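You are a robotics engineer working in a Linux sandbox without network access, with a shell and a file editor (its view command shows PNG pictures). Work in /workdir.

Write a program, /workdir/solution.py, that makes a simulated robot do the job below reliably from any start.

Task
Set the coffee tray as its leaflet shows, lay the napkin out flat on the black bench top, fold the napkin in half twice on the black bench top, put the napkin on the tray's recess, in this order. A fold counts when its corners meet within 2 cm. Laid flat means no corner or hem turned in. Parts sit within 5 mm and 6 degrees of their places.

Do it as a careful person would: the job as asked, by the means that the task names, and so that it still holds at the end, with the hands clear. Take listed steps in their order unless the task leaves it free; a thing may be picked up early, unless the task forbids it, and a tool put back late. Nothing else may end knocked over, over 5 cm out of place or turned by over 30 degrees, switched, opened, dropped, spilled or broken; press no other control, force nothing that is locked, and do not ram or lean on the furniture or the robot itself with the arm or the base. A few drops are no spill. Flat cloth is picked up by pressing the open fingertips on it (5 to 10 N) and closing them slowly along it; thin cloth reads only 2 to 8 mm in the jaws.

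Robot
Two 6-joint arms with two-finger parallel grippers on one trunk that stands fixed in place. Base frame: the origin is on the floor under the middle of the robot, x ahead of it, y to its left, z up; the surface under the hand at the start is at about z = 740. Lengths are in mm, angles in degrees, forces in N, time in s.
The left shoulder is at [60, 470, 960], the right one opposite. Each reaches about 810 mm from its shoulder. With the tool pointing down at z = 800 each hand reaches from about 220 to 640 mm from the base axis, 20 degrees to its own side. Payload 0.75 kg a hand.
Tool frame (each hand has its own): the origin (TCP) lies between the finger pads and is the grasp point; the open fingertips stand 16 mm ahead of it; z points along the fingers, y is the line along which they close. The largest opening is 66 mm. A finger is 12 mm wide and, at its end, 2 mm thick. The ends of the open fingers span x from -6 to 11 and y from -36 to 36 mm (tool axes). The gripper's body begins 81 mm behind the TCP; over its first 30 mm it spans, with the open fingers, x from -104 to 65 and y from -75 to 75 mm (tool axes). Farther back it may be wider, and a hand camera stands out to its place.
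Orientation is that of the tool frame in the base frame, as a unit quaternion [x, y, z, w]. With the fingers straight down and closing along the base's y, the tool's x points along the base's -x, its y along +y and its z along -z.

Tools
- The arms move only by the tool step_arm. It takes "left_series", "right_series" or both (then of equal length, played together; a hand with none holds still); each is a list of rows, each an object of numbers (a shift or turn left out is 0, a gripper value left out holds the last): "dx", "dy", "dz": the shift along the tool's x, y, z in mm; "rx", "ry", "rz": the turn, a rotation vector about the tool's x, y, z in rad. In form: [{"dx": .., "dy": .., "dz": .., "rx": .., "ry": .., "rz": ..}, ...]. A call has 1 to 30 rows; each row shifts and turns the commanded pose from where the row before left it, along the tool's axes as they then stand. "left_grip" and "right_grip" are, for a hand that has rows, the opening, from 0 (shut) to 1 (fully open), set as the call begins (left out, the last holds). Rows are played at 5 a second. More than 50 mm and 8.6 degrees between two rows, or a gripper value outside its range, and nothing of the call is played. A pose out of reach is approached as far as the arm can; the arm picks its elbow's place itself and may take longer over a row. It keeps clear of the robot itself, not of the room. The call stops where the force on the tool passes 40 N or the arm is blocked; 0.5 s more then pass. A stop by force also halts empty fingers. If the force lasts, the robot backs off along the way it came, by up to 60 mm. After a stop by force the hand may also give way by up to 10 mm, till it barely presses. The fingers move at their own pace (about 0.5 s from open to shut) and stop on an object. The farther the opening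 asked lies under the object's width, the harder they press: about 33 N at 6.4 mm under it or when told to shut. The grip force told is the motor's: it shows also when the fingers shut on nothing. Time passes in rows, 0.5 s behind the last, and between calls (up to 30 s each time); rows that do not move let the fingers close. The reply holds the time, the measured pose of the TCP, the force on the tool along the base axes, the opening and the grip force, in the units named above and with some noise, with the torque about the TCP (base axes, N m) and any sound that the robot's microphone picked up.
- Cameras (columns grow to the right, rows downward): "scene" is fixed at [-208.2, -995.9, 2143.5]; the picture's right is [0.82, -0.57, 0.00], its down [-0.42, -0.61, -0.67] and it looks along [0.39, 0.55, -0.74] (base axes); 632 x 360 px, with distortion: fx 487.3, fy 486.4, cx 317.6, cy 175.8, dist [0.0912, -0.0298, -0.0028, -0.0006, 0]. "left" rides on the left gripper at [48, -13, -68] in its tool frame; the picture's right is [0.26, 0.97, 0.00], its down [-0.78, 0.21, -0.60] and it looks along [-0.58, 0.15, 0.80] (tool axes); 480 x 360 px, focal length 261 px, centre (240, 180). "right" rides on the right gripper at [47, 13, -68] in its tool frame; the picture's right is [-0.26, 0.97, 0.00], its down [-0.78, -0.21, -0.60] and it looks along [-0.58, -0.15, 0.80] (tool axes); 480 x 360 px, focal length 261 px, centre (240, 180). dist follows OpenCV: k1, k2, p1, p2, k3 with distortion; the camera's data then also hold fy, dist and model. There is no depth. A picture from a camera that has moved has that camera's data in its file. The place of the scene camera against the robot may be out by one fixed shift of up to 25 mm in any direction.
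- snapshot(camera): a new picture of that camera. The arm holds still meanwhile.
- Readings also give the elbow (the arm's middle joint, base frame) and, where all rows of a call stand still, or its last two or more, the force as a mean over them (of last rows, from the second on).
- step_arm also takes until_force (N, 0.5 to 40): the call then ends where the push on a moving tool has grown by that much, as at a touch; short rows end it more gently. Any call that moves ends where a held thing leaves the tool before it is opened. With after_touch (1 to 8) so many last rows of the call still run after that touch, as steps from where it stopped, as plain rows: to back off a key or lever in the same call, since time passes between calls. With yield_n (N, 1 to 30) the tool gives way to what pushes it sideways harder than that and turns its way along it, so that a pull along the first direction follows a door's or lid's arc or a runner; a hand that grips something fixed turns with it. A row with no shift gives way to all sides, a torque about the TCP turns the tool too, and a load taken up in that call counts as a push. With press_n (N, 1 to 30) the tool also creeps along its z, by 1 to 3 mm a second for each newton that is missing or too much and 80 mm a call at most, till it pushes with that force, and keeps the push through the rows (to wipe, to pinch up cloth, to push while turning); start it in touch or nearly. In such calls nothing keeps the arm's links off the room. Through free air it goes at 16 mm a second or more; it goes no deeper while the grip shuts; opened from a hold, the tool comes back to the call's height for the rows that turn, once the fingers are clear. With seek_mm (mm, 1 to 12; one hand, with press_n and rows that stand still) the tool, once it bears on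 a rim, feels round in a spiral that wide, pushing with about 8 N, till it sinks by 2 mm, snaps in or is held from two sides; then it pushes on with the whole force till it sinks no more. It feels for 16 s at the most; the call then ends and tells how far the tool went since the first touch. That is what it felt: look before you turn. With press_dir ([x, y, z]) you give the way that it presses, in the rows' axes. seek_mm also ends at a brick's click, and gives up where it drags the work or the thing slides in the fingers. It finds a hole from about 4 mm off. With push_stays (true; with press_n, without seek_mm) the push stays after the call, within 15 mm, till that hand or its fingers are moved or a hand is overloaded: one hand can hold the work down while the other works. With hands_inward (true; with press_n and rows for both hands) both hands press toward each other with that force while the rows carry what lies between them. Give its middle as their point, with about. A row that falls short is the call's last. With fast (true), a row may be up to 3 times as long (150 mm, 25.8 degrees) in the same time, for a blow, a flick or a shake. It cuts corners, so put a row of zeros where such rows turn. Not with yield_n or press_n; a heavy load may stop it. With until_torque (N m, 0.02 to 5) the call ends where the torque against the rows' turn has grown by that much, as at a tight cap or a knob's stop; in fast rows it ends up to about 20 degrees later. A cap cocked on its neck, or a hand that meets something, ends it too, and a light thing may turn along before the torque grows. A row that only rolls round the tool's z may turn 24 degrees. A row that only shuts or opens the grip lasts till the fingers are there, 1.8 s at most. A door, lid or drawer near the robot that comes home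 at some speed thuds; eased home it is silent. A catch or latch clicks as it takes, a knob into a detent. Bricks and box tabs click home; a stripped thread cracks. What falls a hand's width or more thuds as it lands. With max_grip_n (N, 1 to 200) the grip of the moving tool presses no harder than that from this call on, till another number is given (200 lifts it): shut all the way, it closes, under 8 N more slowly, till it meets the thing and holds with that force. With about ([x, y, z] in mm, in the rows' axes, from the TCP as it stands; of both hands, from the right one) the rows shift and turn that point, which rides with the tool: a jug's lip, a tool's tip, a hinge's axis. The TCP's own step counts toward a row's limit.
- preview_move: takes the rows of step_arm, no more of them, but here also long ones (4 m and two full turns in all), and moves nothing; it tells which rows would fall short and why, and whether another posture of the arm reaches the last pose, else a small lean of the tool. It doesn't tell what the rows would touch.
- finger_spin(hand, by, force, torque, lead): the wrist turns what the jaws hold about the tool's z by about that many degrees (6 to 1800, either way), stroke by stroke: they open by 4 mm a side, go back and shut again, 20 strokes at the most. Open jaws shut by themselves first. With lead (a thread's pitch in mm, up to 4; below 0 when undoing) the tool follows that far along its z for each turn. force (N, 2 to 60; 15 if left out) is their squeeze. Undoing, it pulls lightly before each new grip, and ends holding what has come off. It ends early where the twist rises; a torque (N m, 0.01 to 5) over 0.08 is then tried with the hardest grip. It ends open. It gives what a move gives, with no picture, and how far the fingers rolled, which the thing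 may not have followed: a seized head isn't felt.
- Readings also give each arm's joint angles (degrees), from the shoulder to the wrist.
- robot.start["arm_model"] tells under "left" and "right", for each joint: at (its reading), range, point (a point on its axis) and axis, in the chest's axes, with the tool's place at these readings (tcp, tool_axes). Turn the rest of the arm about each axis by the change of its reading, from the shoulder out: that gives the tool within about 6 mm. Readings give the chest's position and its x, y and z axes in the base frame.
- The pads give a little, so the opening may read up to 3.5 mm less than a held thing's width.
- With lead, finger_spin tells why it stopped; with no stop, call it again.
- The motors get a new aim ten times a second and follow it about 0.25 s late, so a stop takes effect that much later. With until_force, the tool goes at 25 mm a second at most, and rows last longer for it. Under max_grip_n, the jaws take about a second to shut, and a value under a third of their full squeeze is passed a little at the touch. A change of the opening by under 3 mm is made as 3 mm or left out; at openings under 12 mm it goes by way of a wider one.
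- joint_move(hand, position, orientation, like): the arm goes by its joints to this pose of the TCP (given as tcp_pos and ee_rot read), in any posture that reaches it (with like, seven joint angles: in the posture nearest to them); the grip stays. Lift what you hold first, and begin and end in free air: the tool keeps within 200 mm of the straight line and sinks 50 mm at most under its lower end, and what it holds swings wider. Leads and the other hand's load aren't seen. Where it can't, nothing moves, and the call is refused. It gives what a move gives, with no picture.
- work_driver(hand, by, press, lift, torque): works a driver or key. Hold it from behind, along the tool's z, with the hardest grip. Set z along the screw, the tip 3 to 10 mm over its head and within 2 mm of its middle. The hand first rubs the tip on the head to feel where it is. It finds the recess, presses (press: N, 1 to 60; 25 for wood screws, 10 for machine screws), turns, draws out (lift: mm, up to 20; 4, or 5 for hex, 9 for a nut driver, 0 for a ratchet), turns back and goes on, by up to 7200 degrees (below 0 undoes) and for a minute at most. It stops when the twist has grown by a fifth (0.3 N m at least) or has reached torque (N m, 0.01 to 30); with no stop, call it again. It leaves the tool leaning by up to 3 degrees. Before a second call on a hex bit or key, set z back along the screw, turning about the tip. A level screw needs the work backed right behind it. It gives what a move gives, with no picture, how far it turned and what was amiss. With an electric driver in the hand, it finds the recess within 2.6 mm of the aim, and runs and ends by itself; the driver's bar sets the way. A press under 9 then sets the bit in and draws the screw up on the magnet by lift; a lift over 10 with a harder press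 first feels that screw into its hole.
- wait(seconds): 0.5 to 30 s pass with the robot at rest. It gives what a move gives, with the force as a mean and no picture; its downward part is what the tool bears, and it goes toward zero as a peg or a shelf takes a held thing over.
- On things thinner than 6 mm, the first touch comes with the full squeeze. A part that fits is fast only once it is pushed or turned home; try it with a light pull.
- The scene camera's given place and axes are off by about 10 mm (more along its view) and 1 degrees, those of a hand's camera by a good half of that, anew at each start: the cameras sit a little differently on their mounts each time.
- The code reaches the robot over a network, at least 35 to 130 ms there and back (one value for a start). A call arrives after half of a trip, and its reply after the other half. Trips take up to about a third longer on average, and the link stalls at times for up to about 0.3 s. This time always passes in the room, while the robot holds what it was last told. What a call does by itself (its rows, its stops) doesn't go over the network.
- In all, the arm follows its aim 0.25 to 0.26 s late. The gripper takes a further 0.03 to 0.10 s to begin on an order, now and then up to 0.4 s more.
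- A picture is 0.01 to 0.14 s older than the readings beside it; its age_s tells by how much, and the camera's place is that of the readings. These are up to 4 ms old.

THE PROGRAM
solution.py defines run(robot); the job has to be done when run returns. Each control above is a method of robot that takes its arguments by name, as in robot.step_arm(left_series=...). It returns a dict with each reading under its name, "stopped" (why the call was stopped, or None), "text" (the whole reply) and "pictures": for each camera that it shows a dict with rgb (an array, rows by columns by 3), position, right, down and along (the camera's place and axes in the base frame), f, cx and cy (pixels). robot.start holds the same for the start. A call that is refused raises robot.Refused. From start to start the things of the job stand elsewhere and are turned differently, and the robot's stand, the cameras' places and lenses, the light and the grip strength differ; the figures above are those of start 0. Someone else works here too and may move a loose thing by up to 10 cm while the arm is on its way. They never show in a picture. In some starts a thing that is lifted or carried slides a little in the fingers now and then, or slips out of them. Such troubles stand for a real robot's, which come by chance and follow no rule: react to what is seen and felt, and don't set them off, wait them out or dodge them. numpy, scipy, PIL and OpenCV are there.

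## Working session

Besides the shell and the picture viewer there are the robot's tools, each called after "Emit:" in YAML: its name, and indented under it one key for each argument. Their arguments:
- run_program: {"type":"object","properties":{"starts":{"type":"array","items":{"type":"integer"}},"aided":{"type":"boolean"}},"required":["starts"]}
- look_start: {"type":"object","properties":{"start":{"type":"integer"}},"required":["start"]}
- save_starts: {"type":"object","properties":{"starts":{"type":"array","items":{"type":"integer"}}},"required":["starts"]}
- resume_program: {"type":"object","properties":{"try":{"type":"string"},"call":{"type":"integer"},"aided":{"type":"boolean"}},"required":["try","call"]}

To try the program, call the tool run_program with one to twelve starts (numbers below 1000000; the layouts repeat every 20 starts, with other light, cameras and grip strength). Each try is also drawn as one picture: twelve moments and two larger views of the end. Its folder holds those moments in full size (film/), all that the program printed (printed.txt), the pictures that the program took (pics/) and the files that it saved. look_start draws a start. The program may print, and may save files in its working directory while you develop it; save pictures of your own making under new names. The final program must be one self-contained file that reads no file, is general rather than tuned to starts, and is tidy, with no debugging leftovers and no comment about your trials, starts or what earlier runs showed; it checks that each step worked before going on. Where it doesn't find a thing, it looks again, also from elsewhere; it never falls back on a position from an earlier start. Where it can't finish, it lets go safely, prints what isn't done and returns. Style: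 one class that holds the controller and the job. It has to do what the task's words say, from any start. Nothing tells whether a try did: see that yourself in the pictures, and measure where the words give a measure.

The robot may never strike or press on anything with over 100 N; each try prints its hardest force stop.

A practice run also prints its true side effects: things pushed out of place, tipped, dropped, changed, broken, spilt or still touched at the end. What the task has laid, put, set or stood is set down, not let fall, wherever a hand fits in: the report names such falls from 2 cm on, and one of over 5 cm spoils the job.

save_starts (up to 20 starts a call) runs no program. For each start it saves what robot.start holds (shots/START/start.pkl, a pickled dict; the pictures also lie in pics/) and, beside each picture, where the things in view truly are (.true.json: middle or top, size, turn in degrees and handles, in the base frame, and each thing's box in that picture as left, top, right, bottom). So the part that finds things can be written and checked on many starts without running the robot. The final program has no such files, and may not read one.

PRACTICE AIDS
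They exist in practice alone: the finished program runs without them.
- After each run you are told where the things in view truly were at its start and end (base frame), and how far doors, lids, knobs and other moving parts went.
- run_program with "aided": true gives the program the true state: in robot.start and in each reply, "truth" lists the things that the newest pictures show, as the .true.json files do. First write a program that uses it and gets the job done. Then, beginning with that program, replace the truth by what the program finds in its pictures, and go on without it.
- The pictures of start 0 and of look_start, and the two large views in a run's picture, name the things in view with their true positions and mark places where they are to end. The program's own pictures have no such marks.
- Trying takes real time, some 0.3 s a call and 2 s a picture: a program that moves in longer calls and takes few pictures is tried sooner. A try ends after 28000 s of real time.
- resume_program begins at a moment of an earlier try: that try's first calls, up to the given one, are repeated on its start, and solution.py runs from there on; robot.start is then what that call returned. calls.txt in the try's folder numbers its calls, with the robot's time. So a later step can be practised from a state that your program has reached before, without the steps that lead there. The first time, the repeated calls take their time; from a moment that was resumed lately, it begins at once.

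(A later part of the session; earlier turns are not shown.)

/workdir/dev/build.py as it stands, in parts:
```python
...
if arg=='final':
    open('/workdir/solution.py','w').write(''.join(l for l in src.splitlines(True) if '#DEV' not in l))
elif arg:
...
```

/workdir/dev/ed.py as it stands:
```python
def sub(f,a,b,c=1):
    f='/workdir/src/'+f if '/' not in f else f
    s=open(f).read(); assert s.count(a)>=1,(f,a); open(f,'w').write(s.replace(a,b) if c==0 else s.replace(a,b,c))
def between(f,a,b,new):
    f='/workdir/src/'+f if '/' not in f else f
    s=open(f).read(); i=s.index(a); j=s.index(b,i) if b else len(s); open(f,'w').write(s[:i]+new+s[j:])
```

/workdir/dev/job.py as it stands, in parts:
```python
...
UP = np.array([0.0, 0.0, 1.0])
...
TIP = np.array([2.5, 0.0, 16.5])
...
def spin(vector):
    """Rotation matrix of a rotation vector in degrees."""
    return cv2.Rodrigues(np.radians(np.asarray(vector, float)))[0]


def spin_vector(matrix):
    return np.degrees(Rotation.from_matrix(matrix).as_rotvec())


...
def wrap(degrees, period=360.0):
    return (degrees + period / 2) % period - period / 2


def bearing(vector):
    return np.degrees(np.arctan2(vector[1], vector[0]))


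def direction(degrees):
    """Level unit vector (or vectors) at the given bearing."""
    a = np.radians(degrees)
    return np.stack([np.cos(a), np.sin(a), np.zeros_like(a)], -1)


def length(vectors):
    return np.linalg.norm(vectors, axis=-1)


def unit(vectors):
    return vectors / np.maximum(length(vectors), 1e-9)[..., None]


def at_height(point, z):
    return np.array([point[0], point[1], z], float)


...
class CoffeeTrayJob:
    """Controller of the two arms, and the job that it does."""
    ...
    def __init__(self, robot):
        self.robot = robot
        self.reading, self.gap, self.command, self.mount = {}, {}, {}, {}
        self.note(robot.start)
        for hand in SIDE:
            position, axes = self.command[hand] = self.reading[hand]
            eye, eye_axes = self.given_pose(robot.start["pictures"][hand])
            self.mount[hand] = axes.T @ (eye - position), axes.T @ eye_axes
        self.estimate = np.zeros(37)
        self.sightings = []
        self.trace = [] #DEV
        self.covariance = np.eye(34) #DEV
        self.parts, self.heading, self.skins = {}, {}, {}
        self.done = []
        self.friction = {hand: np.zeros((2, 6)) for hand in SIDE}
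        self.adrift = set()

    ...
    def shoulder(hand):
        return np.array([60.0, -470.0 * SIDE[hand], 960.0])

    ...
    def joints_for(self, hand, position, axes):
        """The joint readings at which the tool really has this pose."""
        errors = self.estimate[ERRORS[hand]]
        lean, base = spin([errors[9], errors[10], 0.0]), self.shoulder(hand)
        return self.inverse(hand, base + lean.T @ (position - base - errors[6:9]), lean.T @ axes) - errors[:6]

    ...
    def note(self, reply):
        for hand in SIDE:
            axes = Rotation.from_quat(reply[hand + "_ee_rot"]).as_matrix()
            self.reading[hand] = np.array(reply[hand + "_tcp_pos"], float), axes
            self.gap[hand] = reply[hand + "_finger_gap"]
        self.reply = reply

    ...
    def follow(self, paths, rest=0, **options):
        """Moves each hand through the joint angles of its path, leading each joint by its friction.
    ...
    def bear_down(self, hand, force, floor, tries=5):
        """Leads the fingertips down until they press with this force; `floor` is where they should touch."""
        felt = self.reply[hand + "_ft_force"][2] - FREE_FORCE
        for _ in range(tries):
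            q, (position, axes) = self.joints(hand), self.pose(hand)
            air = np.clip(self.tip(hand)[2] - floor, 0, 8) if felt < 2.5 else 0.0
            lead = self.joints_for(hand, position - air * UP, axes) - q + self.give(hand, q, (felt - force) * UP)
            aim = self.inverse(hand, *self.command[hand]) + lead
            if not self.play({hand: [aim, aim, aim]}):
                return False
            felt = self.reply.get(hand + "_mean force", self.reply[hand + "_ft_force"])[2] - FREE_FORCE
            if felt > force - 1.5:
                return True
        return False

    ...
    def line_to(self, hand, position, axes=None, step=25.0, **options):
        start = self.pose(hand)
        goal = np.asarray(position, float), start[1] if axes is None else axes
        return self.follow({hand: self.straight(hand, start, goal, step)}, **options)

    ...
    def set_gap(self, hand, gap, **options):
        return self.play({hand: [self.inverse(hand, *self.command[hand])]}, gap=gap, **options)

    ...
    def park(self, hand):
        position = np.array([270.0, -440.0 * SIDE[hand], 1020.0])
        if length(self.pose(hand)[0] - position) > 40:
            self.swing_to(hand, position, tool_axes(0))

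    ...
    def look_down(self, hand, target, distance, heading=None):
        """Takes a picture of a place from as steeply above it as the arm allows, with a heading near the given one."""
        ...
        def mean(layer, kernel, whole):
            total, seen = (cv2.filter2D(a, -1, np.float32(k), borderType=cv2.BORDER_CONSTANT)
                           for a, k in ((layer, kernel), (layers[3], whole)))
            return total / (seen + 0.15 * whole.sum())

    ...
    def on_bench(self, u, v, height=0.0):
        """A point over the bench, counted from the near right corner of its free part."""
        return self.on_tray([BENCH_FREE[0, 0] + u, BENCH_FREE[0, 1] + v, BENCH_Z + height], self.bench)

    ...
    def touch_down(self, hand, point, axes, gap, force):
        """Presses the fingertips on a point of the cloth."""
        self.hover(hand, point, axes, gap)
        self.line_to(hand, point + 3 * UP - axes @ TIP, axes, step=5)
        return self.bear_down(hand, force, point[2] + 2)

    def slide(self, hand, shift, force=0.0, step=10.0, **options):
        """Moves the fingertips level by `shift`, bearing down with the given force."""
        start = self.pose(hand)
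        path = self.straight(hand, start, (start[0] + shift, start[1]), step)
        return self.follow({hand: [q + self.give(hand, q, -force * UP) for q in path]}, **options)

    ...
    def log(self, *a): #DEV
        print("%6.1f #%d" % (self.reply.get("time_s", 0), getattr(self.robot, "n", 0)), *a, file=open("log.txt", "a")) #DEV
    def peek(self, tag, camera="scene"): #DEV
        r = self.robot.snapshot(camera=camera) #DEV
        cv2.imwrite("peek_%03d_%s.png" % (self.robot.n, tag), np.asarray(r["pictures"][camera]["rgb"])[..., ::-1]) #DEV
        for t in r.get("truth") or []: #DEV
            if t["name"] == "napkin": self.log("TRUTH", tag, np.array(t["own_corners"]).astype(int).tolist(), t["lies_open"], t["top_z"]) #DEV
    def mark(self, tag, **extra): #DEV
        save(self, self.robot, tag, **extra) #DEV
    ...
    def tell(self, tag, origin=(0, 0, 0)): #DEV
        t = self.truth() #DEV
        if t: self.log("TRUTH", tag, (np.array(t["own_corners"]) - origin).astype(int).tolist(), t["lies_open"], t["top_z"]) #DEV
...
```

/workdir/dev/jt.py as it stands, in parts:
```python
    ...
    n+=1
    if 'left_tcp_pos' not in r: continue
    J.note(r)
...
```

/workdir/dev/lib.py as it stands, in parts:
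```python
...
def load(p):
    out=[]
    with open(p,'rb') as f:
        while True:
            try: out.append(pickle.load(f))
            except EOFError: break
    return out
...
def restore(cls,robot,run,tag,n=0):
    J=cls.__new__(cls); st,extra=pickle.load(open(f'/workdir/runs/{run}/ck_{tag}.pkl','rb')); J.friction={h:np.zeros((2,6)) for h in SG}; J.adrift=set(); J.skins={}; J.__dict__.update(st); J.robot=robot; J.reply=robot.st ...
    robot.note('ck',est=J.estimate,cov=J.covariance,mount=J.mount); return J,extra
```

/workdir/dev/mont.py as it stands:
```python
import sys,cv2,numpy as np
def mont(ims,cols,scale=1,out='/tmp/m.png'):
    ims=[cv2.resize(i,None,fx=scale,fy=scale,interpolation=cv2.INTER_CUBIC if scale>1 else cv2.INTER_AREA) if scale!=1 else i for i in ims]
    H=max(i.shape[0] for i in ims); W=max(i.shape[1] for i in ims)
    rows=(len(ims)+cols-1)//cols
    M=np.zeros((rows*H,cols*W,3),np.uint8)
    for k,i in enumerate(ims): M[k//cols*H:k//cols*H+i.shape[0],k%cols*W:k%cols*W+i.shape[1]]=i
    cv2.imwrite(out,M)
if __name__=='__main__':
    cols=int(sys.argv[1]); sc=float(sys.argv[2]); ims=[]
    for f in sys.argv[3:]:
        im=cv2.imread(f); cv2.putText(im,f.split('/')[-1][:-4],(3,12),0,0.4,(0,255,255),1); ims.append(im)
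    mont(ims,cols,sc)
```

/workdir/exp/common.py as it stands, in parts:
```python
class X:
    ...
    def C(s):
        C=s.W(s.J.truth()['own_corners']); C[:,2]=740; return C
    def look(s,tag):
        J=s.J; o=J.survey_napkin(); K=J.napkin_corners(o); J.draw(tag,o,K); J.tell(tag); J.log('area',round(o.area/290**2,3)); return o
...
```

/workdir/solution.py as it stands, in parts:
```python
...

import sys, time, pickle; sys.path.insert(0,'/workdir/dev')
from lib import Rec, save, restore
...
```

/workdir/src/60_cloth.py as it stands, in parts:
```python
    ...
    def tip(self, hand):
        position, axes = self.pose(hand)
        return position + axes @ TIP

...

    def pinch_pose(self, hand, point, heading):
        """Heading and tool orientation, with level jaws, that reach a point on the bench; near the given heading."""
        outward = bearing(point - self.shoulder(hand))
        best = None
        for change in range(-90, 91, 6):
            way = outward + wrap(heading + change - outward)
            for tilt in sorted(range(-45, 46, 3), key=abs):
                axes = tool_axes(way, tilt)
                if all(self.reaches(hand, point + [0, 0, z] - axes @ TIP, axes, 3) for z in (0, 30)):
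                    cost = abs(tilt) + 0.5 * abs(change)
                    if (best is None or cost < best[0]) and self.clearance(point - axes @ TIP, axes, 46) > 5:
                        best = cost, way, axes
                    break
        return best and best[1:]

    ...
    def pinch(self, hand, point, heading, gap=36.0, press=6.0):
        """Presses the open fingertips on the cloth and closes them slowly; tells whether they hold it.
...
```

```bash
cd /workdir; python3 - <<'E'
import sys; sys.path.insert(0,'dev')
from ed import *
sub('/workdir/dev/lib.py',"J.adrift=set(); J.skins={};","J.adrift=set(); J.skins={}; J.sightings=[]; J.done=[]; J.parts={}; J.trace=[]; J.heading={};")
E
cat > dev/dry.py <<'E'
"""dry.py RUN CALL : runs solution.py against a crude stand-in (ideal arms, napkin drawn as a still quad) to catch coding errors"""
import sys,os,runpy,numpy as np,cv2,time; sys.path.insert(0,'/workdir/dev')
from lib import load,Rot
import job
L=load(f'/workdir/runs/{sys.argv[1]}/log.pkl'); N=int(sys.argv[2])
calls=[r for n,k,r in L if n!='note']; first=int(sys.argv[3]) if len(sys.argv)>3 else 0
calls=calls[:N-first+1]
class Dry:
    class Refused(Exception): pass
    def __init__(s):
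        s.state=dict(next(r for r in calls[::-1] if 'left_tcp_pos' in r)); s.state.pop('pictures',None); s.start={**calls[0],**s.state}
        s.truth=next((r['truth'] for r in calls[::-1] if any(t['name']=='napkin' for t in r.get('truth') or [])),[])
        s.mount=job.CoffeeTrayJob(type('F',(),{'start':load('/workdir/runs/035_start2/log.pkl')[0][2]})).mount; s.n=0; s.rows=0
    def rep(s,**k): s.n+=1; return {**s.state,'stopped':None,'truth':s.truth,**k}
    def pose(s,h): return np.array(s.state[h+'_tcp_pos'],float),Rot.from_quat(s.state[h+'_ee_rot']).as_matrix()
    def step_arm(s,**kw):
        for h in ('left','right'):
            p,R=s.pose(h)
            for r in kw.get(h+'_series',[]):
                d=np.array([r.get(k,0) for k in('dx','dy','dz')]); w=[r.get(k,0) for k in('rx','ry','rz')]
                assert np.linalg.norm(d)<50.01*(3 if kw.get('fast') else 1) and np.isfinite(d).all(); p=p+R@d; R=R@Rot.from_rotvec(w).as_matrix(); s.rows+=1
            s.state[h+'_tcp_pos']=p; s.state[h+'_ee_rot']=Rot.from_matrix(R).as_quat(); s.state[h+'_ft_force']=[0,0,float(np.clip(748-(p+16*R[:,2])[2],0,20))*3]; s.state.pop(h+'_mean force',None)
            if h+'_grip' in kw: s.state[h+'_finger_gap']=max(2,66*kw[h+'_grip'])
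        return s.rep()
    def joint_move(s,hand,position,orientation,like=None): s.state[hand+'_tcp_pos']=position; s.state[hand+'_ee_rot']=orientation; return s.rep()
    def wait(s,**k): return s.rep()
    def snapshot(s,camera):
        h='left' if camera=='scene' else camera
        p,R=s.pose(h); e=p+R@s.mount[h][0]; A=R@s.mount[h][1]; im=np.full((360,480,3),70,np.uint8)
        for t in s.truth:
            if t['name']=='napkin':
                c=np.array(t['own_corners'],float); c[:,2]=741; l=(c-e)@A; l[:,2]=np.maximum(l[:,2],5); cv2.fillPoly(im,[(l[:,:2]/l[:,2:]*261+[240,180]).astype(np.int32)],(220,110,50))
        s.n+=1; return dict(stopped=None,truth=s.truth,pictures={camera:dict(rgb=im,position=e,right=A[:,0],down=A[:,1],along=A[:,2],f=261,cx=240,cy=180)})
os.makedirs('/tmp/dry',exist_ok=True); os.chdir('/tmp/dry'); os.system('rm -f /tmp/dry/*'); r=Dry(); t=time.time()
runpy.run_path('/workdir/solution.py')['run'](r); print('dry ok: calls',r.n,'rows',r.rows,'cpu',round(time.time()-t))
E
python3 dev/dry.py 024_start0 95; tail -3 /tmp/dry/log.txt
```

```text
dry ok: calls 118 rows 526 cpu 1
 180.2 #213 TRUTH d [[507, 376, 757], [522, 96, 753], [255, 84, 747], [284, 363, 742]] 0.83 769.0
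 180.2 #213 area 0.783
 180.2 #213 CHECKPOINT d call 213
```

Emit:
resume_program:
  try: "024_start0"
  call: 95
  aided: true

```text
start 0: the program ran to its end; ended at 336 s after 98 calls; force stops 0; side effects: none; picture: runs/037_start0/film.png
truly, at the start (base frame, mm): small water glass middle [610.0, -238.0, 776.0], turned -57.0 degrees; brass candle dish middle [503.0, -238.0, 746.0], turned -80.0 degrees; mini pumpkin middle [724.0, -266.0, 763.0], turned -94.0 degrees; red sugar pot middle [415.0, -242.0, 759.0], turned -90.0 degrees; little cream jug middle [333.0, -235.0, 766.0], turned -163.0 degrees; little saucer middle [381.0, -321.0, 748.0], turned -96.0 degrees; green coffee cup middle [298.0, -318.0, 765.0], turned -84.0 degrees; wooden sugar lid middle [482.0, -319.0, 753.0], turned -84.0 degrees; night light candle middle [590.0, -313.0, 751.0], turned -112.0 degrees; napkin middle [500.0, 206.0, 757.0], its own corners [[496.0, 313.0, 742.0], [491.0, 222.0, 740.0], [450.0, 119.0, 741.0], [461.0, 116.0, 743.0]], 21% lying open; black bench top top [545.0, 33.0, 740.0], turned 90.0 degrees; tray's recess top [391.0, -72.0, 748.0], turned -90.0 degrees; oak coffee tray middle [460.0, -72.0, 749.0], turned -90.0 degrees; raffia spool middle [395.0, -435.0, 754.0], turned -90.0 degrees; pin frog middle [315.0, -435.0, 750.0], turned -90.0 degrees; stem tape middle [475.0, -435.0, 749.0], turned -90.0 degrees
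truly, at the end (base frame, mm): small water glass middle [610.0, -238.0, 776.0], turned -57.0 degrees; mini pumpkin middle [724.0, -266.0, 763.0], turned -94.0 degrees; red sugar pot middle [415.0, -242.0, 759.0], turned -90.0 degrees; little cream jug middle [333.0, -235.0, 766.0], turned -163.0 degrees; little saucer middle [381.0, -321.0, 748.0], turned -96.0 degrees; green coffee cup middle [298.0, -318.0, 765.0], turned -84.0 degrees; wooden sugar lid middle [482.0, -319.0, 753.0], turned -84.0 degrees; night light candle middle [590.0, -313.0, 751.0], turned -112.0 degrees; napkin middle [373.0, 269.0, 742.0], its own corners [[511.0, 397.0, 741.0], [503.0, 128.0, 752.0], [225.0, 125.0, 730.0], [256.0, 403.0, 741.0]], 87% lying open; black bench top top [545.0, 33.0, 740.0], turned 90.0 degrees; tray's recess top [391.0, -72.0, 748.0], turned -90.0 degrees; pin frog middle [315.0, -435.0, 750.0], turned -90.0 degrees; raffia spool middle [395.0, -435.0, 754.0], turned -90.0 degrees; brown box right front ear middle [317.0, -592.0, 741.0], turned to -0.0 degrees (shut 90.0, open 0.0); brown box inner wall middle [430.0, -532.0, 741.0], turned to -0.0 degrees (shut 90.0, open 0.0); stem tape middle [475.0, -435.0, 749.0], turned -90.0 degrees
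truly, parts that move: brown box right front ear turns from 90 (shut) to 0 (open) degrees: -0 at the start, -0 to -0 on the way, -0 at the end; brown box inner wall turns from 90 (shut) to 0 (open) degrees: -0 at the start, -0 to -0 on the way, -0 at the end
```

```bash
cd /workdir; cat > dev/last.sh <<'E'
#!/bin/bash
# last.sh [cols] [scale] [glob] : log and maps of the newest run
d=$(ls -d /workdir/runs/* | tail -1); echo $d; grep -v "calibrate" $d/log.txt | sed 's/  */ /g; s/\[ /[/g; s/, /,/g' | cut -c1-${W:-170}; python3 /workdir/dev/mont.py ${1:-4} ${2:-0.7} $d/${3:-map_*}
E
chmod +x dev/last.sh; dev/last.sh
```

```text
/workdir/runs/037_start0
 187.3 #99 TRUTH a [[507,376,757],[522,96,753],[255,84,747],[284,363,742]] 0.83 769.0
 187.3 #99 area 0.865
 197.0 #105 spread -1.0658141036401503e-14 [0.42 -0.77 1.02] [-1.9,1.0,6.8] [1.46 -3.49 1.99] [6.6,-3.3,-1.4]
 198.1 #106 TRUTH spread [[509,378,757],[522,97,753],[254,87,747],[286,363,742]] 0.84 768.0
 205.1 #111 spread -3.552713678800501e-15 [1.76 -0.29 1.81] [1.2,-0.5,7.0] [2.82 -3.7 2.2 ] [8.0,-3.8,-1.6]
 206.1 #112 TRUTH spread [[517,379,756],[521,97,753],[253,86,748],[289,363,742]] 0.84 761.0
 214.4 #118 spread 1.0658141036401503e-14 [1.74 -1.23 1.39] [-0.5,0.3,6.6] [4.19 -3.2 1.58] [4.6,-2.9,-3.1]
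 215.4 #119 TRUTH spread [[516,378,757],[521,97,753],[253,85,748],[290,361,742]] 0.84 762.0
 221.9 #123 TRUTH b [[516,378,757],[521,97,753],[253,85,748],[290,361,742]] 0.84 762.0
 221.9 #123 area 0.876
 233.5 #130 spread -39.804108964384895 [1.91 0.39 2.79] [-6.2,2.4,7.7] [0.54 -5.71 4.29] [-6.9,1.1,7.2]
 234.5 #131 TRUTH spread [[526,364,741],[521,97,753],[253,85,748],[290,361,742]] 0.82 759.0
 245.7 #138 spread 42.90980918336756 [0.54 -1.58 1.94] [-7.2,5.0,4.7] [1.61 0.59 3.25] [-8.0,6.7,8.6]
 246.9 #139 TRUTH spread [[526,364,741],[524,96,752],[253,85,748],[290,361,742]] 0.82 759.0
 259.1 #146 spread -44.8400880807181 [0.4 -0.97 0.98] [-0.7,-1.5,5.3] [5.47 1.79 2.13] [-0.7,6.1,8.9]
 260.2 #147 TRUTH spread [[525,365,741],[524,96,752],[256,85,745],[290,361,742]] 0.82 759.0
 273.1 #155 spread 38.27821348151836 [0.98 -0.72 1.61] [-0.1,-0.5,5.4] [2.8 -2.02 2.51] [5.0,-3.5,-5.0]
 274.2 #156 TRUTH spread [[525,366,741],[524,96,752],[253,87,746],[291,361,741]] 0.82 760.0
 281.6 #160 TRUTH c [[525,366,741],[524,96,752],[253,87,746],[291,361,741]] 0.82 760.0
 281.6 #160 area 0.861
 291.4 #166 spread -42.951894917459995 [2.06 -0.01 1.93] [1.3,-0.2,9.6] [0.58 -3.73 2.05] [-7.6,1.2,6.0]
 292.5 #167 TRUTH spread [[566,403,741],[548,121,751],[276,120,745],[326,390,741]] 0.83 755.0
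 303.4 #173 spread 43.2312339861761 [1.31 -0.62 1.97] [-5.0,4.8,8.0] [0.59 1.6 2.29] [-9.2,7.9,6.8]
 304.7 #174 TRUTH spread [[566,403,741],[545,122,752],[276,120,745],[326,390,741]] 0.83 755.0
 315.0 #180 spread -46.440651113322374 [-0.1 -0. 1.09] [0.4,1.4,7.0] [2.68 1.33 1.14] [-2.0,7.2,7.6]
 316.0 #181 TRUTH spread [[535,382,747],[527,99,752],[246,88,743],[294,364,741]] 0.85 756.0
 327.3 #188 spread 38.28906254576757 [0.32 -0.42 1.03] [-0.1,0.2,6.4] [1.26 -1.14 1.39] [4.6,-3.0,-4.0]
 328.4 #189 TRUTH spread [[511,397,741],[503,128,752],[225,125,730],[256,403,741]] 0.87 761.0
 335.7 #193 TRUTH d [[511,397,741],[503,128,752],[225,125,730],[256,403,741]] 0.87 761.0
 335.7 #193 area 0.904
 335.7 #193 CHECKPOINT d call 193
```

View /tmp/m.png

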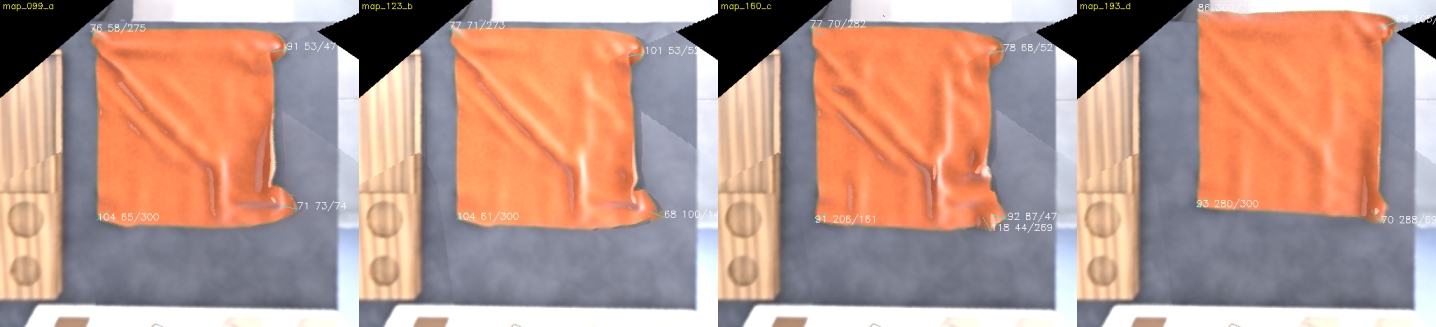

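```bash
cd /workdir; python3 - <<'E'
import sys; sys.path.insert(0,'dev')
from ed import *
sub('60_cloth.py','''    def pinch_pose(self, hand, point, heading):''','''    def lead(self, ways, step=20.0, **options):
        """Leads one hand or both in step through waypoints, each given as (fingertips' place, tool orientation)."""
        paths, now = {hand: [] for hand in ways}, {hand: (self.tip(hand), self.pose(hand)[1]) for hand in ways}
        for marks in zip(*ways.values()):
            moves = {hand: (tip - now[hand][0], spin_vector(axes @ now[hand][1].T)) for hand, (tip, axes) in zip(ways, marks)}
            count = int(max(max(length(shift) / step, length(rotation) / 5) for shift, rotation in moves.values())) + 1
            for (hand, (shift, rotation)), k in itertools.product(moves.items(), np.arange(1, count + 1) / count):
                axes = spin(k * rotation) @ now[hand][1]
                paths[hand].append(self.joints_for(hand, now[hand][0] + k * shift - axes @ TIP, axes))
            now = dict(zip(ways, marks))
        return self.follow(paths, **options)

    def pinch_pose(self, hand, point, heading):''')
E
cat >> exp/common.py <<'E'
    def fold(s,holds,way,landing,trail,half=145,pitch=30,gap=40,press=7):
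        J=s.J
        for h,p in holds.items():
            ok=J.pinch(h,p,way if abs(wrap(way-bearing(p-J.shoulder(h))))<90 else way+180,gap,press)
        tips={h:J.tip(h) for h in holds}; R0={h:J.pose(h)[1] for h in holds}; m=at_height(np.mean(list(tips.values()),0),740); t=direction(trail)
        P=lambda c,z,pi:{h:(at_height(c+tips[h]-m,740+z),spin(pi*np.cross(t,UP))@R0[h]) for h in holds}
        st=[P(m,half+20,0),P(landing+t*(half+45),half+10,0)]
        J.lead({h:[w[h] for w in st] for h in holds},15); J.tell('hang'); J.peek('hang'); J.log(J.gap)
        st=[P(landing+t*(half+10),half-25,pitch/3),P(landing+t*30,10,pitch),P(landing,5,pitch)]
        J.lead({h:[w[h] for w in st] for h in holds},15,rest=2); J.tell('laid')
        for h in holds:
            J.set_gap(h,14); p,R=J.pose(h); J.line_to(h,p-30*R[:,2]+5*UP,step=10); J.line_to(h,p-40*R[:,2]+70*UP)
        J.park('right')
E
cat > exp/r2.py <<'E'
exec(open('/workdir/exp/common.py').read())
def run(robot):
    robot=Rec(robot); J,e=restore(CoffeeTrayJob,robot,'037_start0','d',193); x=X(J,robot)
    x.look('a'); C=x.C(); a=(C[1]+C[2])/2-[4,0,0]; b=(C[0]+C[3])/2-[4,0,0]; d=unit(b-a)
    x.fold({'right':a+25*d,'left':b-30*d},bearing(d),J.on_bench(40,175),0)
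    x.look('f1'); J.mark('f1'); C=x.C(); m=C.mean(0); d=unit(C[0]+C[3]-C[1]-C[2]); n=np.cross(d,UP)
    J.peek('c','left'); J.look_down('left',m,230,-30); J.peek('c','left')
    x.fold({'left':m-70*n},bearing(n),J.on_bench(110,300),-90)
    x.look('f2'); J.mark('f2'); J.look_down('left',x.C().mean(0),230,-30); J.peek('c','left')
E
python3 dev/build.py exp/r2.py; python3 dev/dry.py 037_start0 193 95
```

```text
dry ok: calls 63 rows 387 cpu 1
```

Emit:
resume_program:
  try: "037_start0"
  call: 193
  aided: true

```text
start 0: the program ran to its end; ended at 443 s after 60 calls; force stops 0; side effects: none; picture: runs/038_start0/film.png
truly, at the start (base frame, mm): small water glass middle [610.0, -238.0, 776.0], turned -57.0 degrees; brass candle dish middle [503.0, -238.0, 746.0], turned -80.0 degrees; mini pumpkin middle [724.0, -266.0, 763.0], turned -94.0 degrees; red sugar pot middle [415.0, -242.0, 759.0], turned -90.0 degrees; little cream jug middle [333.0, -235.0, 766.0], turned -163.0 degrees; little saucer middle [381.0, -321.0, 748.0], turned -96.0 degrees; green coffee cup middle [298.0, -318.0, 765.0], turned -84.0 degrees; wooden sugar lid middle [482.0, -319.0, 753.0], turned -84.0 degrees; night light candle middle [590.0, -313.0, 751.0], turned -112.0 degrees; napkin middle [500.0, 206.0, 757.0], its own corners [[496.0, 313.0, 742.0], [491.0, 222.0, 740.0], [450.0, 119.0, 741.0], [461.0, 116.0, 743.0]], 21% lying open; black bench top top [545.0, 33.0, 740.0], turned 90.0 degrees; tray's recess top [391.0, -72.0, 748.0], turned -90.0 degrees; oak coffee tray middle [460.0, -72.0, 749.0], turned -90.0 degrees; raffia spool middle [395.0, -435.0, 754.0], turned -90.0 degrees; pin frog middle [315.0, -435.0, 750.0], turned -90.0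 degrees; stem tape middle [475.0, -435.0, 749.0], turned -90.0 degrees
truly, at the end (base frame, mm): small water glass middle [610.0, -238.0, 776.0], turned -57.0 degrees; brass candle dish middle [503.0, -238.0, 746.0], turned -80.0 degrees; mini pumpkin middle [724.0, -266.0, 763.0], turned -94.0 degrees; red sugar pot middle [415.0, -242.0, 759.0], turned -90.0 degrees; little cream jug middle [333.0, -235.0, 766.0], turned -163.0 degrees; little saucer middle [381.0, -321.0, 748.0], turned -96.0 degrees; green coffee cup middle [298.0, -318.0, 765.0], turned -84.0 degrees; wooden sugar lid middle [482.0, -319.0, 753.0], turned -84.0 degrees; night light candle middle [590.0, -313.0, 751.0], turned -112.0 degrees; napkin middle [361.0, 264.0, 752.0], its own corners [[451.0, 218.0, 744.0], [449.0, 231.0, 765.0], [284.0, 146.0, 741.0], [369.0, 264.0, 748.0]], 33% lying open; black bench top top [545.0, 33.0, 740.0], turned 90.0 degrees; tray's recess top [391.0, -72.0, 748.0], turned -90.0 degrees; pin frog middle [315.0, -435.0, 750.0], turned -90.0 degrees; raffia spool middle [395.0, -435.0, 754.0], turned -90.0 degrees; brown box right front ear middle [317.0, -592.0, 741.0], turned to -0.0 degrees (shut 90.0, open 0.0); brown box inner wall middle [430.0, -532.0, 741.0], turned to -0.0 degrees (shut 90.0, open 0.0)
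truly, parts that move: brown box right front ear turns from 90 (shut) to 0 (open) degrees: -0 at the start, -0 to -0 on the way, -0 at the end; brown box inner wall turns from 90 (shut) to 0 (open) degrees: -0 at the start, -0 to -0 on the way, -0 at the end
```

```bash
cd /workdir; dev/last.sh 4 0.7 '[mp][ae][pe]*'
```

```text
/workdir/runs/038_start0
 342.9 #197 TRUTH a [[511,397,741],[503,128,752],[225,125,730],[256,403,741]] 0.87 761.0
 342.9 #197 area 0.904
 355.4 #204 press right 40.1 [1.32 1.38 6.25] [0.6,-0.3,10.2] 85 85 33
 360.1 #206 firm right 2.0 [-1.57 3.37 6.66] [2.4,4.7,9.1] 85 85 33
 369.5 #211 press left 39.8 [1.34 0.84 1.6 ] [1.7,-0.5,10.8] 265 -95 0
 374.0 #213 firm left 2.0 [0.94 0.64 1.5 ] [2.1,-0.3,12.9] 265 -95 0
 379.0 #214 TRUTH hang [[532,366,769],[488,82,766],[474,62,782],[468,346,775]] 0.14 905.0
 379.0 #215 TRUTH hang [[527,366,768],[482,83,764],[468,63,780],[460,346,777]] 0.13 905.0
 379.0 #215 {'left': 2.0,'right': 2.0}
 383.4 #216 STOPPED None ["row 18 (row 18: the arm would meet the robot's body; short by 5.0 mm and 0.0 degrees)"]
 383.4 #216 TRUTH laid [[439,373,746],[428,81,750],[404,60,741],[418,341,741]] 0.49 761.0
 404.5 #229 TRUTH f1 [[442,373,747],[429,82,750],[405,61,741],[422,342,741]] 0.49 764.0
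 404.5 #229 area 0.509
 404.5 #229 CHECKPOINT f1 call 229
 404.5 #230 TRUTH c [[442,373,747],[429,82,750],[405,61,741],[422,342,741]] 0.49 764.0
 408.0 #233 TRUTH c [[442,373,747],[429,82,750],[405,61,741],[422,342,741]] 0.49 764.0
 415.3 #238 press left 39.8 [0.33 -0.12 1.22] [1.6,-0.3,12.8] -3 -3 0
 419.6 #240 firm left 3.4 [0.83 -1.45 1.26] [0.7,-0.7,12.1] -3 -3 0
 423.5 #241 TRUTH hang [[443,166,741],[418,152,763],[334,112,743],[367,260,750]] 0.19 907.0
 423.5 #242 TRUTH hang [[444,167,741],[419,153,764],[334,112,743],[367,260,750]] 0.19 907.0
 423.5 #242 {'left': 1.7,'right': 13.9}
 428.5 #243 TRUTH laid [[451,218,744],[448,233,770],[284,147,741],[368,264,748]] 0.32 777.0
 438.9 #250 TRUTH f2 [[451,218,744],[449,231,765],[284,146,741],[369,264,748]] 0.33 775.0
 438.9 #250 area 0.333
 438.9 #250 CHECKPOINT f2 call 250
 442.2 #253 TRUTH c [[451,218,744],[449,231,765],[284,146,741],[369,264,748]] 0.33 775.0
```

View /tmp/m.png

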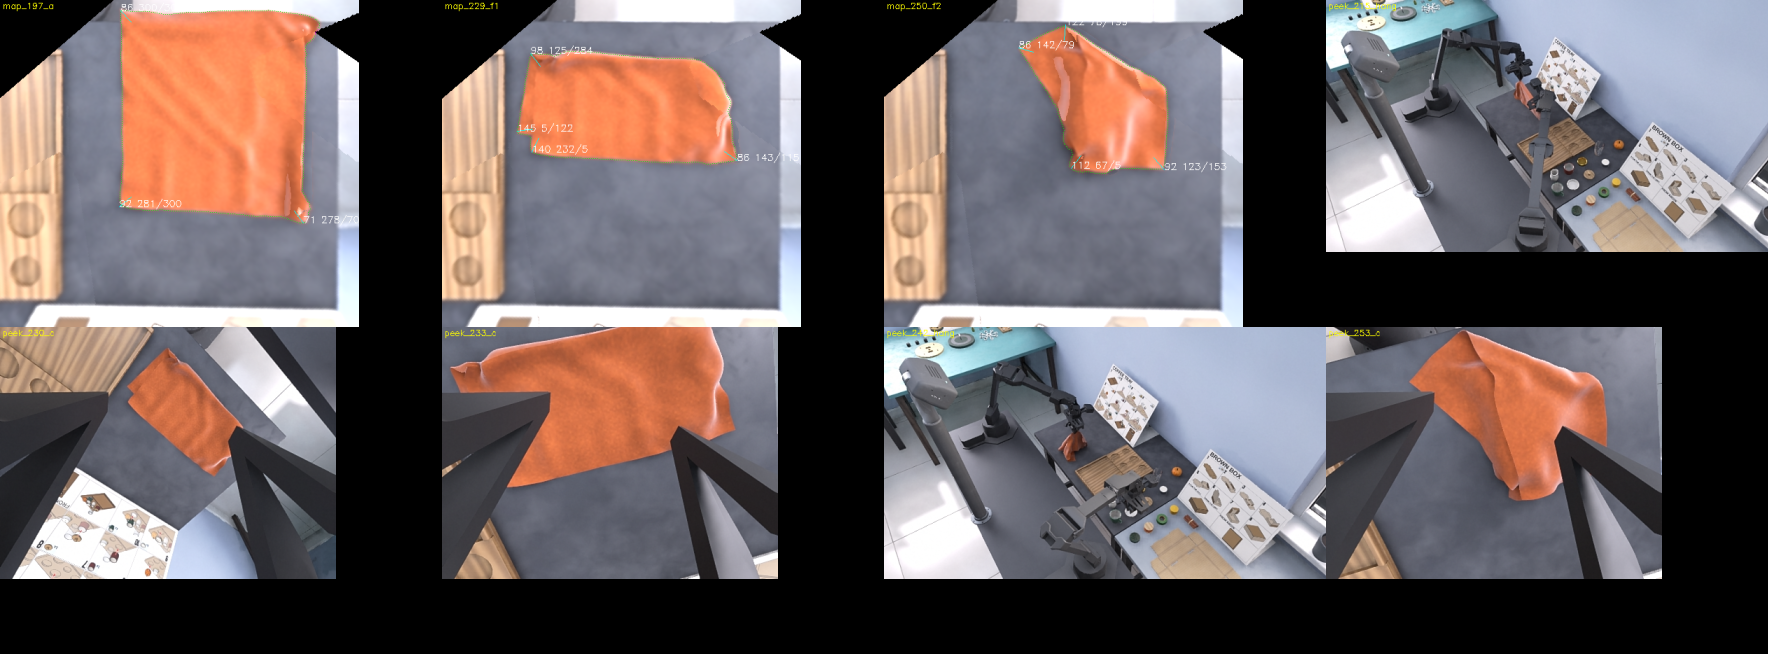

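```bash
cd /workdir; a=$(ls runs/016_start2/pics/*left.png | tail -1); b=$(ls runs/020_start2/pics/*left.png | tail -1); c=$(ls runs/020_start2/pics/*left.png | tail -5 | head -3); d=$(ls runs/017_start2/pics/*left.png | tail -1); python3 dev/mont.py 3 1 $a $d $c $b
```

```text
(no output)
```

View /tmp/m.png

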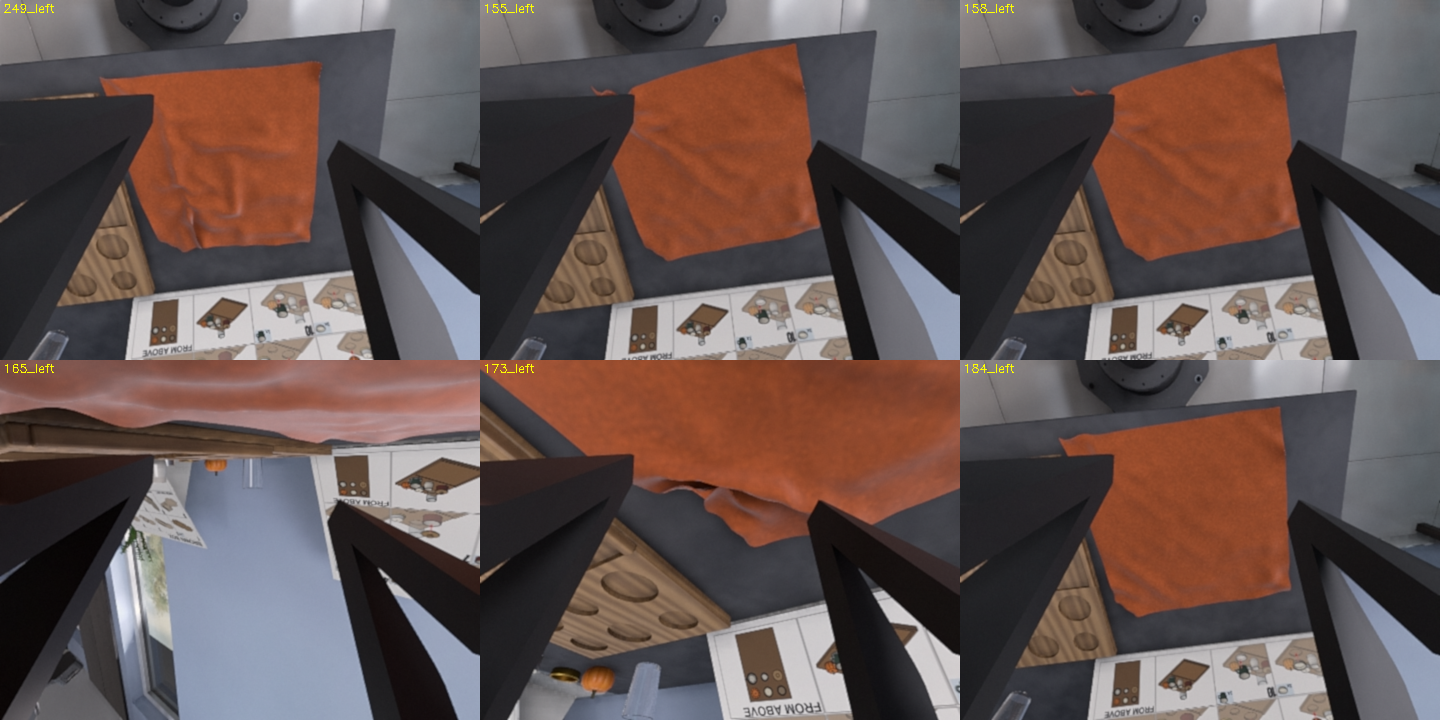

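```bash
cd /workdir; ls runs/02[1-4]*/map_*end* runs/02[1-4]*/map_*half* | tr '\n' ' '; python3 dev/mont.py 4 0.7 $(ls runs/02[1-3]*/map_*end* runs/02[1-3]*/map_*half* | head -12); python3 - <<'E'
import json
print([t for t in json.load(open('/workdir/shots/0/pics/000_scene.true.json')) if t['name']=='napkin'] if isinstance(json.load(open('/workdir/shots/0/pics/000_scene.true.json')),list) else str(json.load(open('/workdir/shots/0/pics/000_scene.true.json')))[:300])
E
```

```text
runs/022_start0/map_067_end.png runs/022_start13/map_054_end.png runs/022_start2/map_093_end.png runs/022_start4/map_062_end.png runs/024_start0/map_072_half.png runs/024_start0/map_095_end.png runs/024_start2/map_077_half.png runs/024_start2/map_120_end.png runs/024_start4/map_069_end.png runs/024_start7/map_066_end.png {'time_s': 0.0, 'things': [{'name': 'small water glass', 'centre': [610.0, -238.0, 776.0], 'size': [46.0, 45.0, 72.0], 'yaw': -57.0, 'tilt': 0, 'foot_top_z': [740.0, 812.0], 'box': [384, 201, 398, 223]}, {'name': 'brass candle dish', 'centre': [503.0, -238.0, 746.0], 'size': [49.0, 49.0, 12.0], 'yawls: cannot access 'runs/02[1-3]*/map_*half*': No such file or directory
```

View /tmp/m.png

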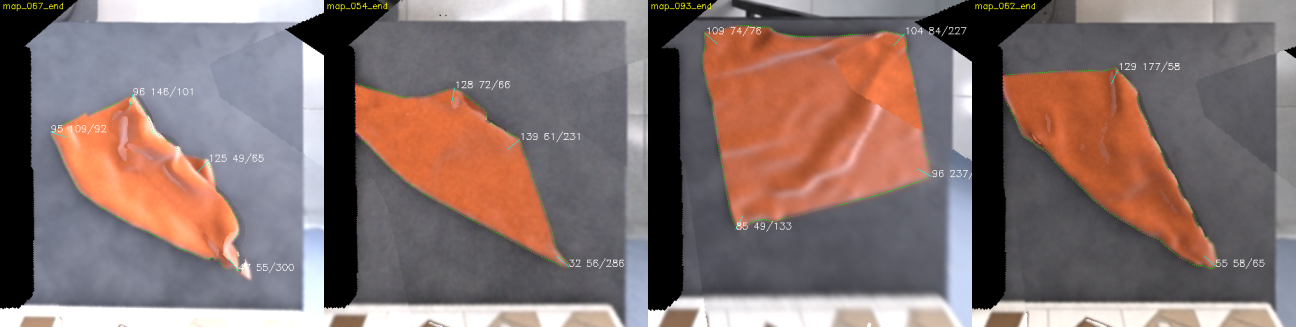

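```bash
cd /workdir; cat >> exp/common.py <<'E'
    def anchor(s,h,p,force=10,gap=0):
        J=s.J; hd,R=J.pinch_pose(h,p,bearing(p-J.shoulder(h))); J.heading[h]=hd; J.touch_down(h,p,R,gap,force)
    def wipe(s,a,b,force=4,gap=44,h='left',auto=False,turn_=0):
        J=s.J; way=bearing(b-a)+turn_; way=way if abs(wrap(way-bearing(a-J.shoulder(h))))<90 else way-180
        P=[J.pinch_pose(h,p,way) for p in (a,b)]; hd,R=max([p for p in P if p],key=lambda p:p[1][2,2]); J.heading[h]=hd
        J.touch_down(h,a,R,gap,force); 
        if auto:
            J.slide(h,at_height(b-a,0),0,step=14,press_n=force,press_dir=(-R[2]).tolist()); J.command[h]=J.reading[h]; J.adrift.add(h)
        else: J.slide(h,at_height(b-a,0),force,step=14)
        J.log('wipe',round(hd),J.tip(h)-b,J.reply[h+'_ft_force'],'anchor',J.tip('right'))
        J.line_to(h,J.pose(h)[0]+[0,0,50]); J.tell('wipe')
E
cat > exp/r3.py <<'E'
exec(open('/workdir/exp/common.py').read())
def run(robot):
    robot=Rec(robot); J,e=restore(CoffeeTrayJob,robot,'024_start0','flat',95); x=X(J,robot)
    x.look('a'); C=x.C(); A=C[2]+50*direction(45); J.park('left')
    x.anchor('right',A)
    for rnd in range(2):
        for ang in (45,58,32,72,18,88,2) if rnd==0 else (50,64,38,80,25,10):
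            d=direction(ang); run=min(270/max(d[0],1e-3),275/max(d[1],1e-3))
            x.wipe(A+120*d,A+run*d,4,auto=rnd==1,gap=44 if rnd==0 else 0,turn_=0 if rnd==0 else 90)
        x.look('w')
    J.line_to('right',J.pose('right')[0]+[0,0,70]); J.park('right'); x.look('e'); J.mark('e')
E
python3 dev/build.py exp/r3.py; python3 dev/dry.py 024_start0 95
```

```text
dry ok: calls 142 rows 790 cpu 1
```

Emit:
resume_program:
  try: "024_start0"
  call: 95
  aided: true

```text
start 0: the program ran to its end; ended at 436 s after 141 calls; force stops 20, the hardest at 58 N; side effects: none; picture: runs/039_start0/film.png
truly, at the start (base frame, mm): small water glass middle [610.0, -238.0, 776.0], turned -57.0 degrees; brass candle dish middle [503.0, -238.0, 746.0], turned -80.0 degrees; mini pumpkin middle [724.0, -266.0, 763.0], turned -94.0 degrees; red sugar pot middle [415.0, -242.0, 759.0], turned -90.0 degrees; little cream jug middle [333.0, -235.0, 766.0], turned -163.0 degrees; little saucer middle [381.0, -321.0, 748.0], turned -96.0 degrees; green coffee cup middle [298.0, -318.0, 765.0], turned -84.0 degrees; wooden sugar lid middle [482.0, -319.0, 753.0], turned -84.0 degrees; night light candle middle [590.0, -313.0, 751.0], turned -112.0 degrees; napkin middle [500.0, 206.0, 757.0], its own corners [[496.0, 313.0, 742.0], [491.0, 222.0, 740.0], [450.0, 119.0, 741.0], [461.0, 116.0, 743.0]], 21% lying open; black bench top top [545.0, 33.0, 740.0], turned 90.0 degrees; tray's recess top [391.0, -72.0, 748.0], turned -90.0 degrees; oak coffee tray middle [460.0, -72.0, 749.0], turned -90.0 degrees; raffia spool middle [395.0, -435.0, 754.0], turned -90.0 degrees; pin frog middle [315.0, -435.0, 750.0], turned -90.0 degrees; stem tape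 middle [475.0, -435.0, 749.0], turned -90.0 degrees
truly, at the end (base frame, mm): small water glass middle [610.0, -238.0, 776.0], turned -57.0 degrees; brass candle dish middle [503.0, -238.0, 746.0], turned -80.0 degrees; mini pumpkin middle [724.0, -266.0, 763.0], turned -94.0 degrees; red sugar pot middle [415.0, -242.0, 759.0], turned -90.0 degrees; little cream jug middle [333.0, -235.0, 766.0], turned -163.0 degrees; little saucer middle [381.0, -321.0, 748.0], turned -96.0 degrees; green coffee cup middle [298.0, -318.0, 765.0], turned -84.0 degrees; wooden sugar lid middle [482.0, -319.0, 753.0], turned -84.0 degrees; night light candle middle [590.0, -313.0, 751.0], turned -112.0 degrees; napkin middle [432.0, 199.0, 743.0], its own corners [[570.0, 330.0, 755.0], [538.0, 57.0, 753.0], [263.0, 73.0, 745.0], [351.0, 341.0, 742.0]], 82% lying open; black bench top top [545.0, 33.0, 740.0], turned 90.0 degrees; tray's recess top [391.0, -72.0, 748.0], turned -90.0 degrees; oak coffee tray middle [460.0, -72.0, 749.0], turned -90.0 degrees; pin frog middle [315.0, -435.0, 750.0], turned -90.0 degrees
truly, parts that move: brown box right front ear turns from 90 (shut) to 0 (open) degrees: -0 at the start, -0 to -0 on the way, -0 at the end; brown box inner wall turns from 90 (shut) to 0 (open) degrees: -0 at the start, -0 to -0 on the way, -0 at the end
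```

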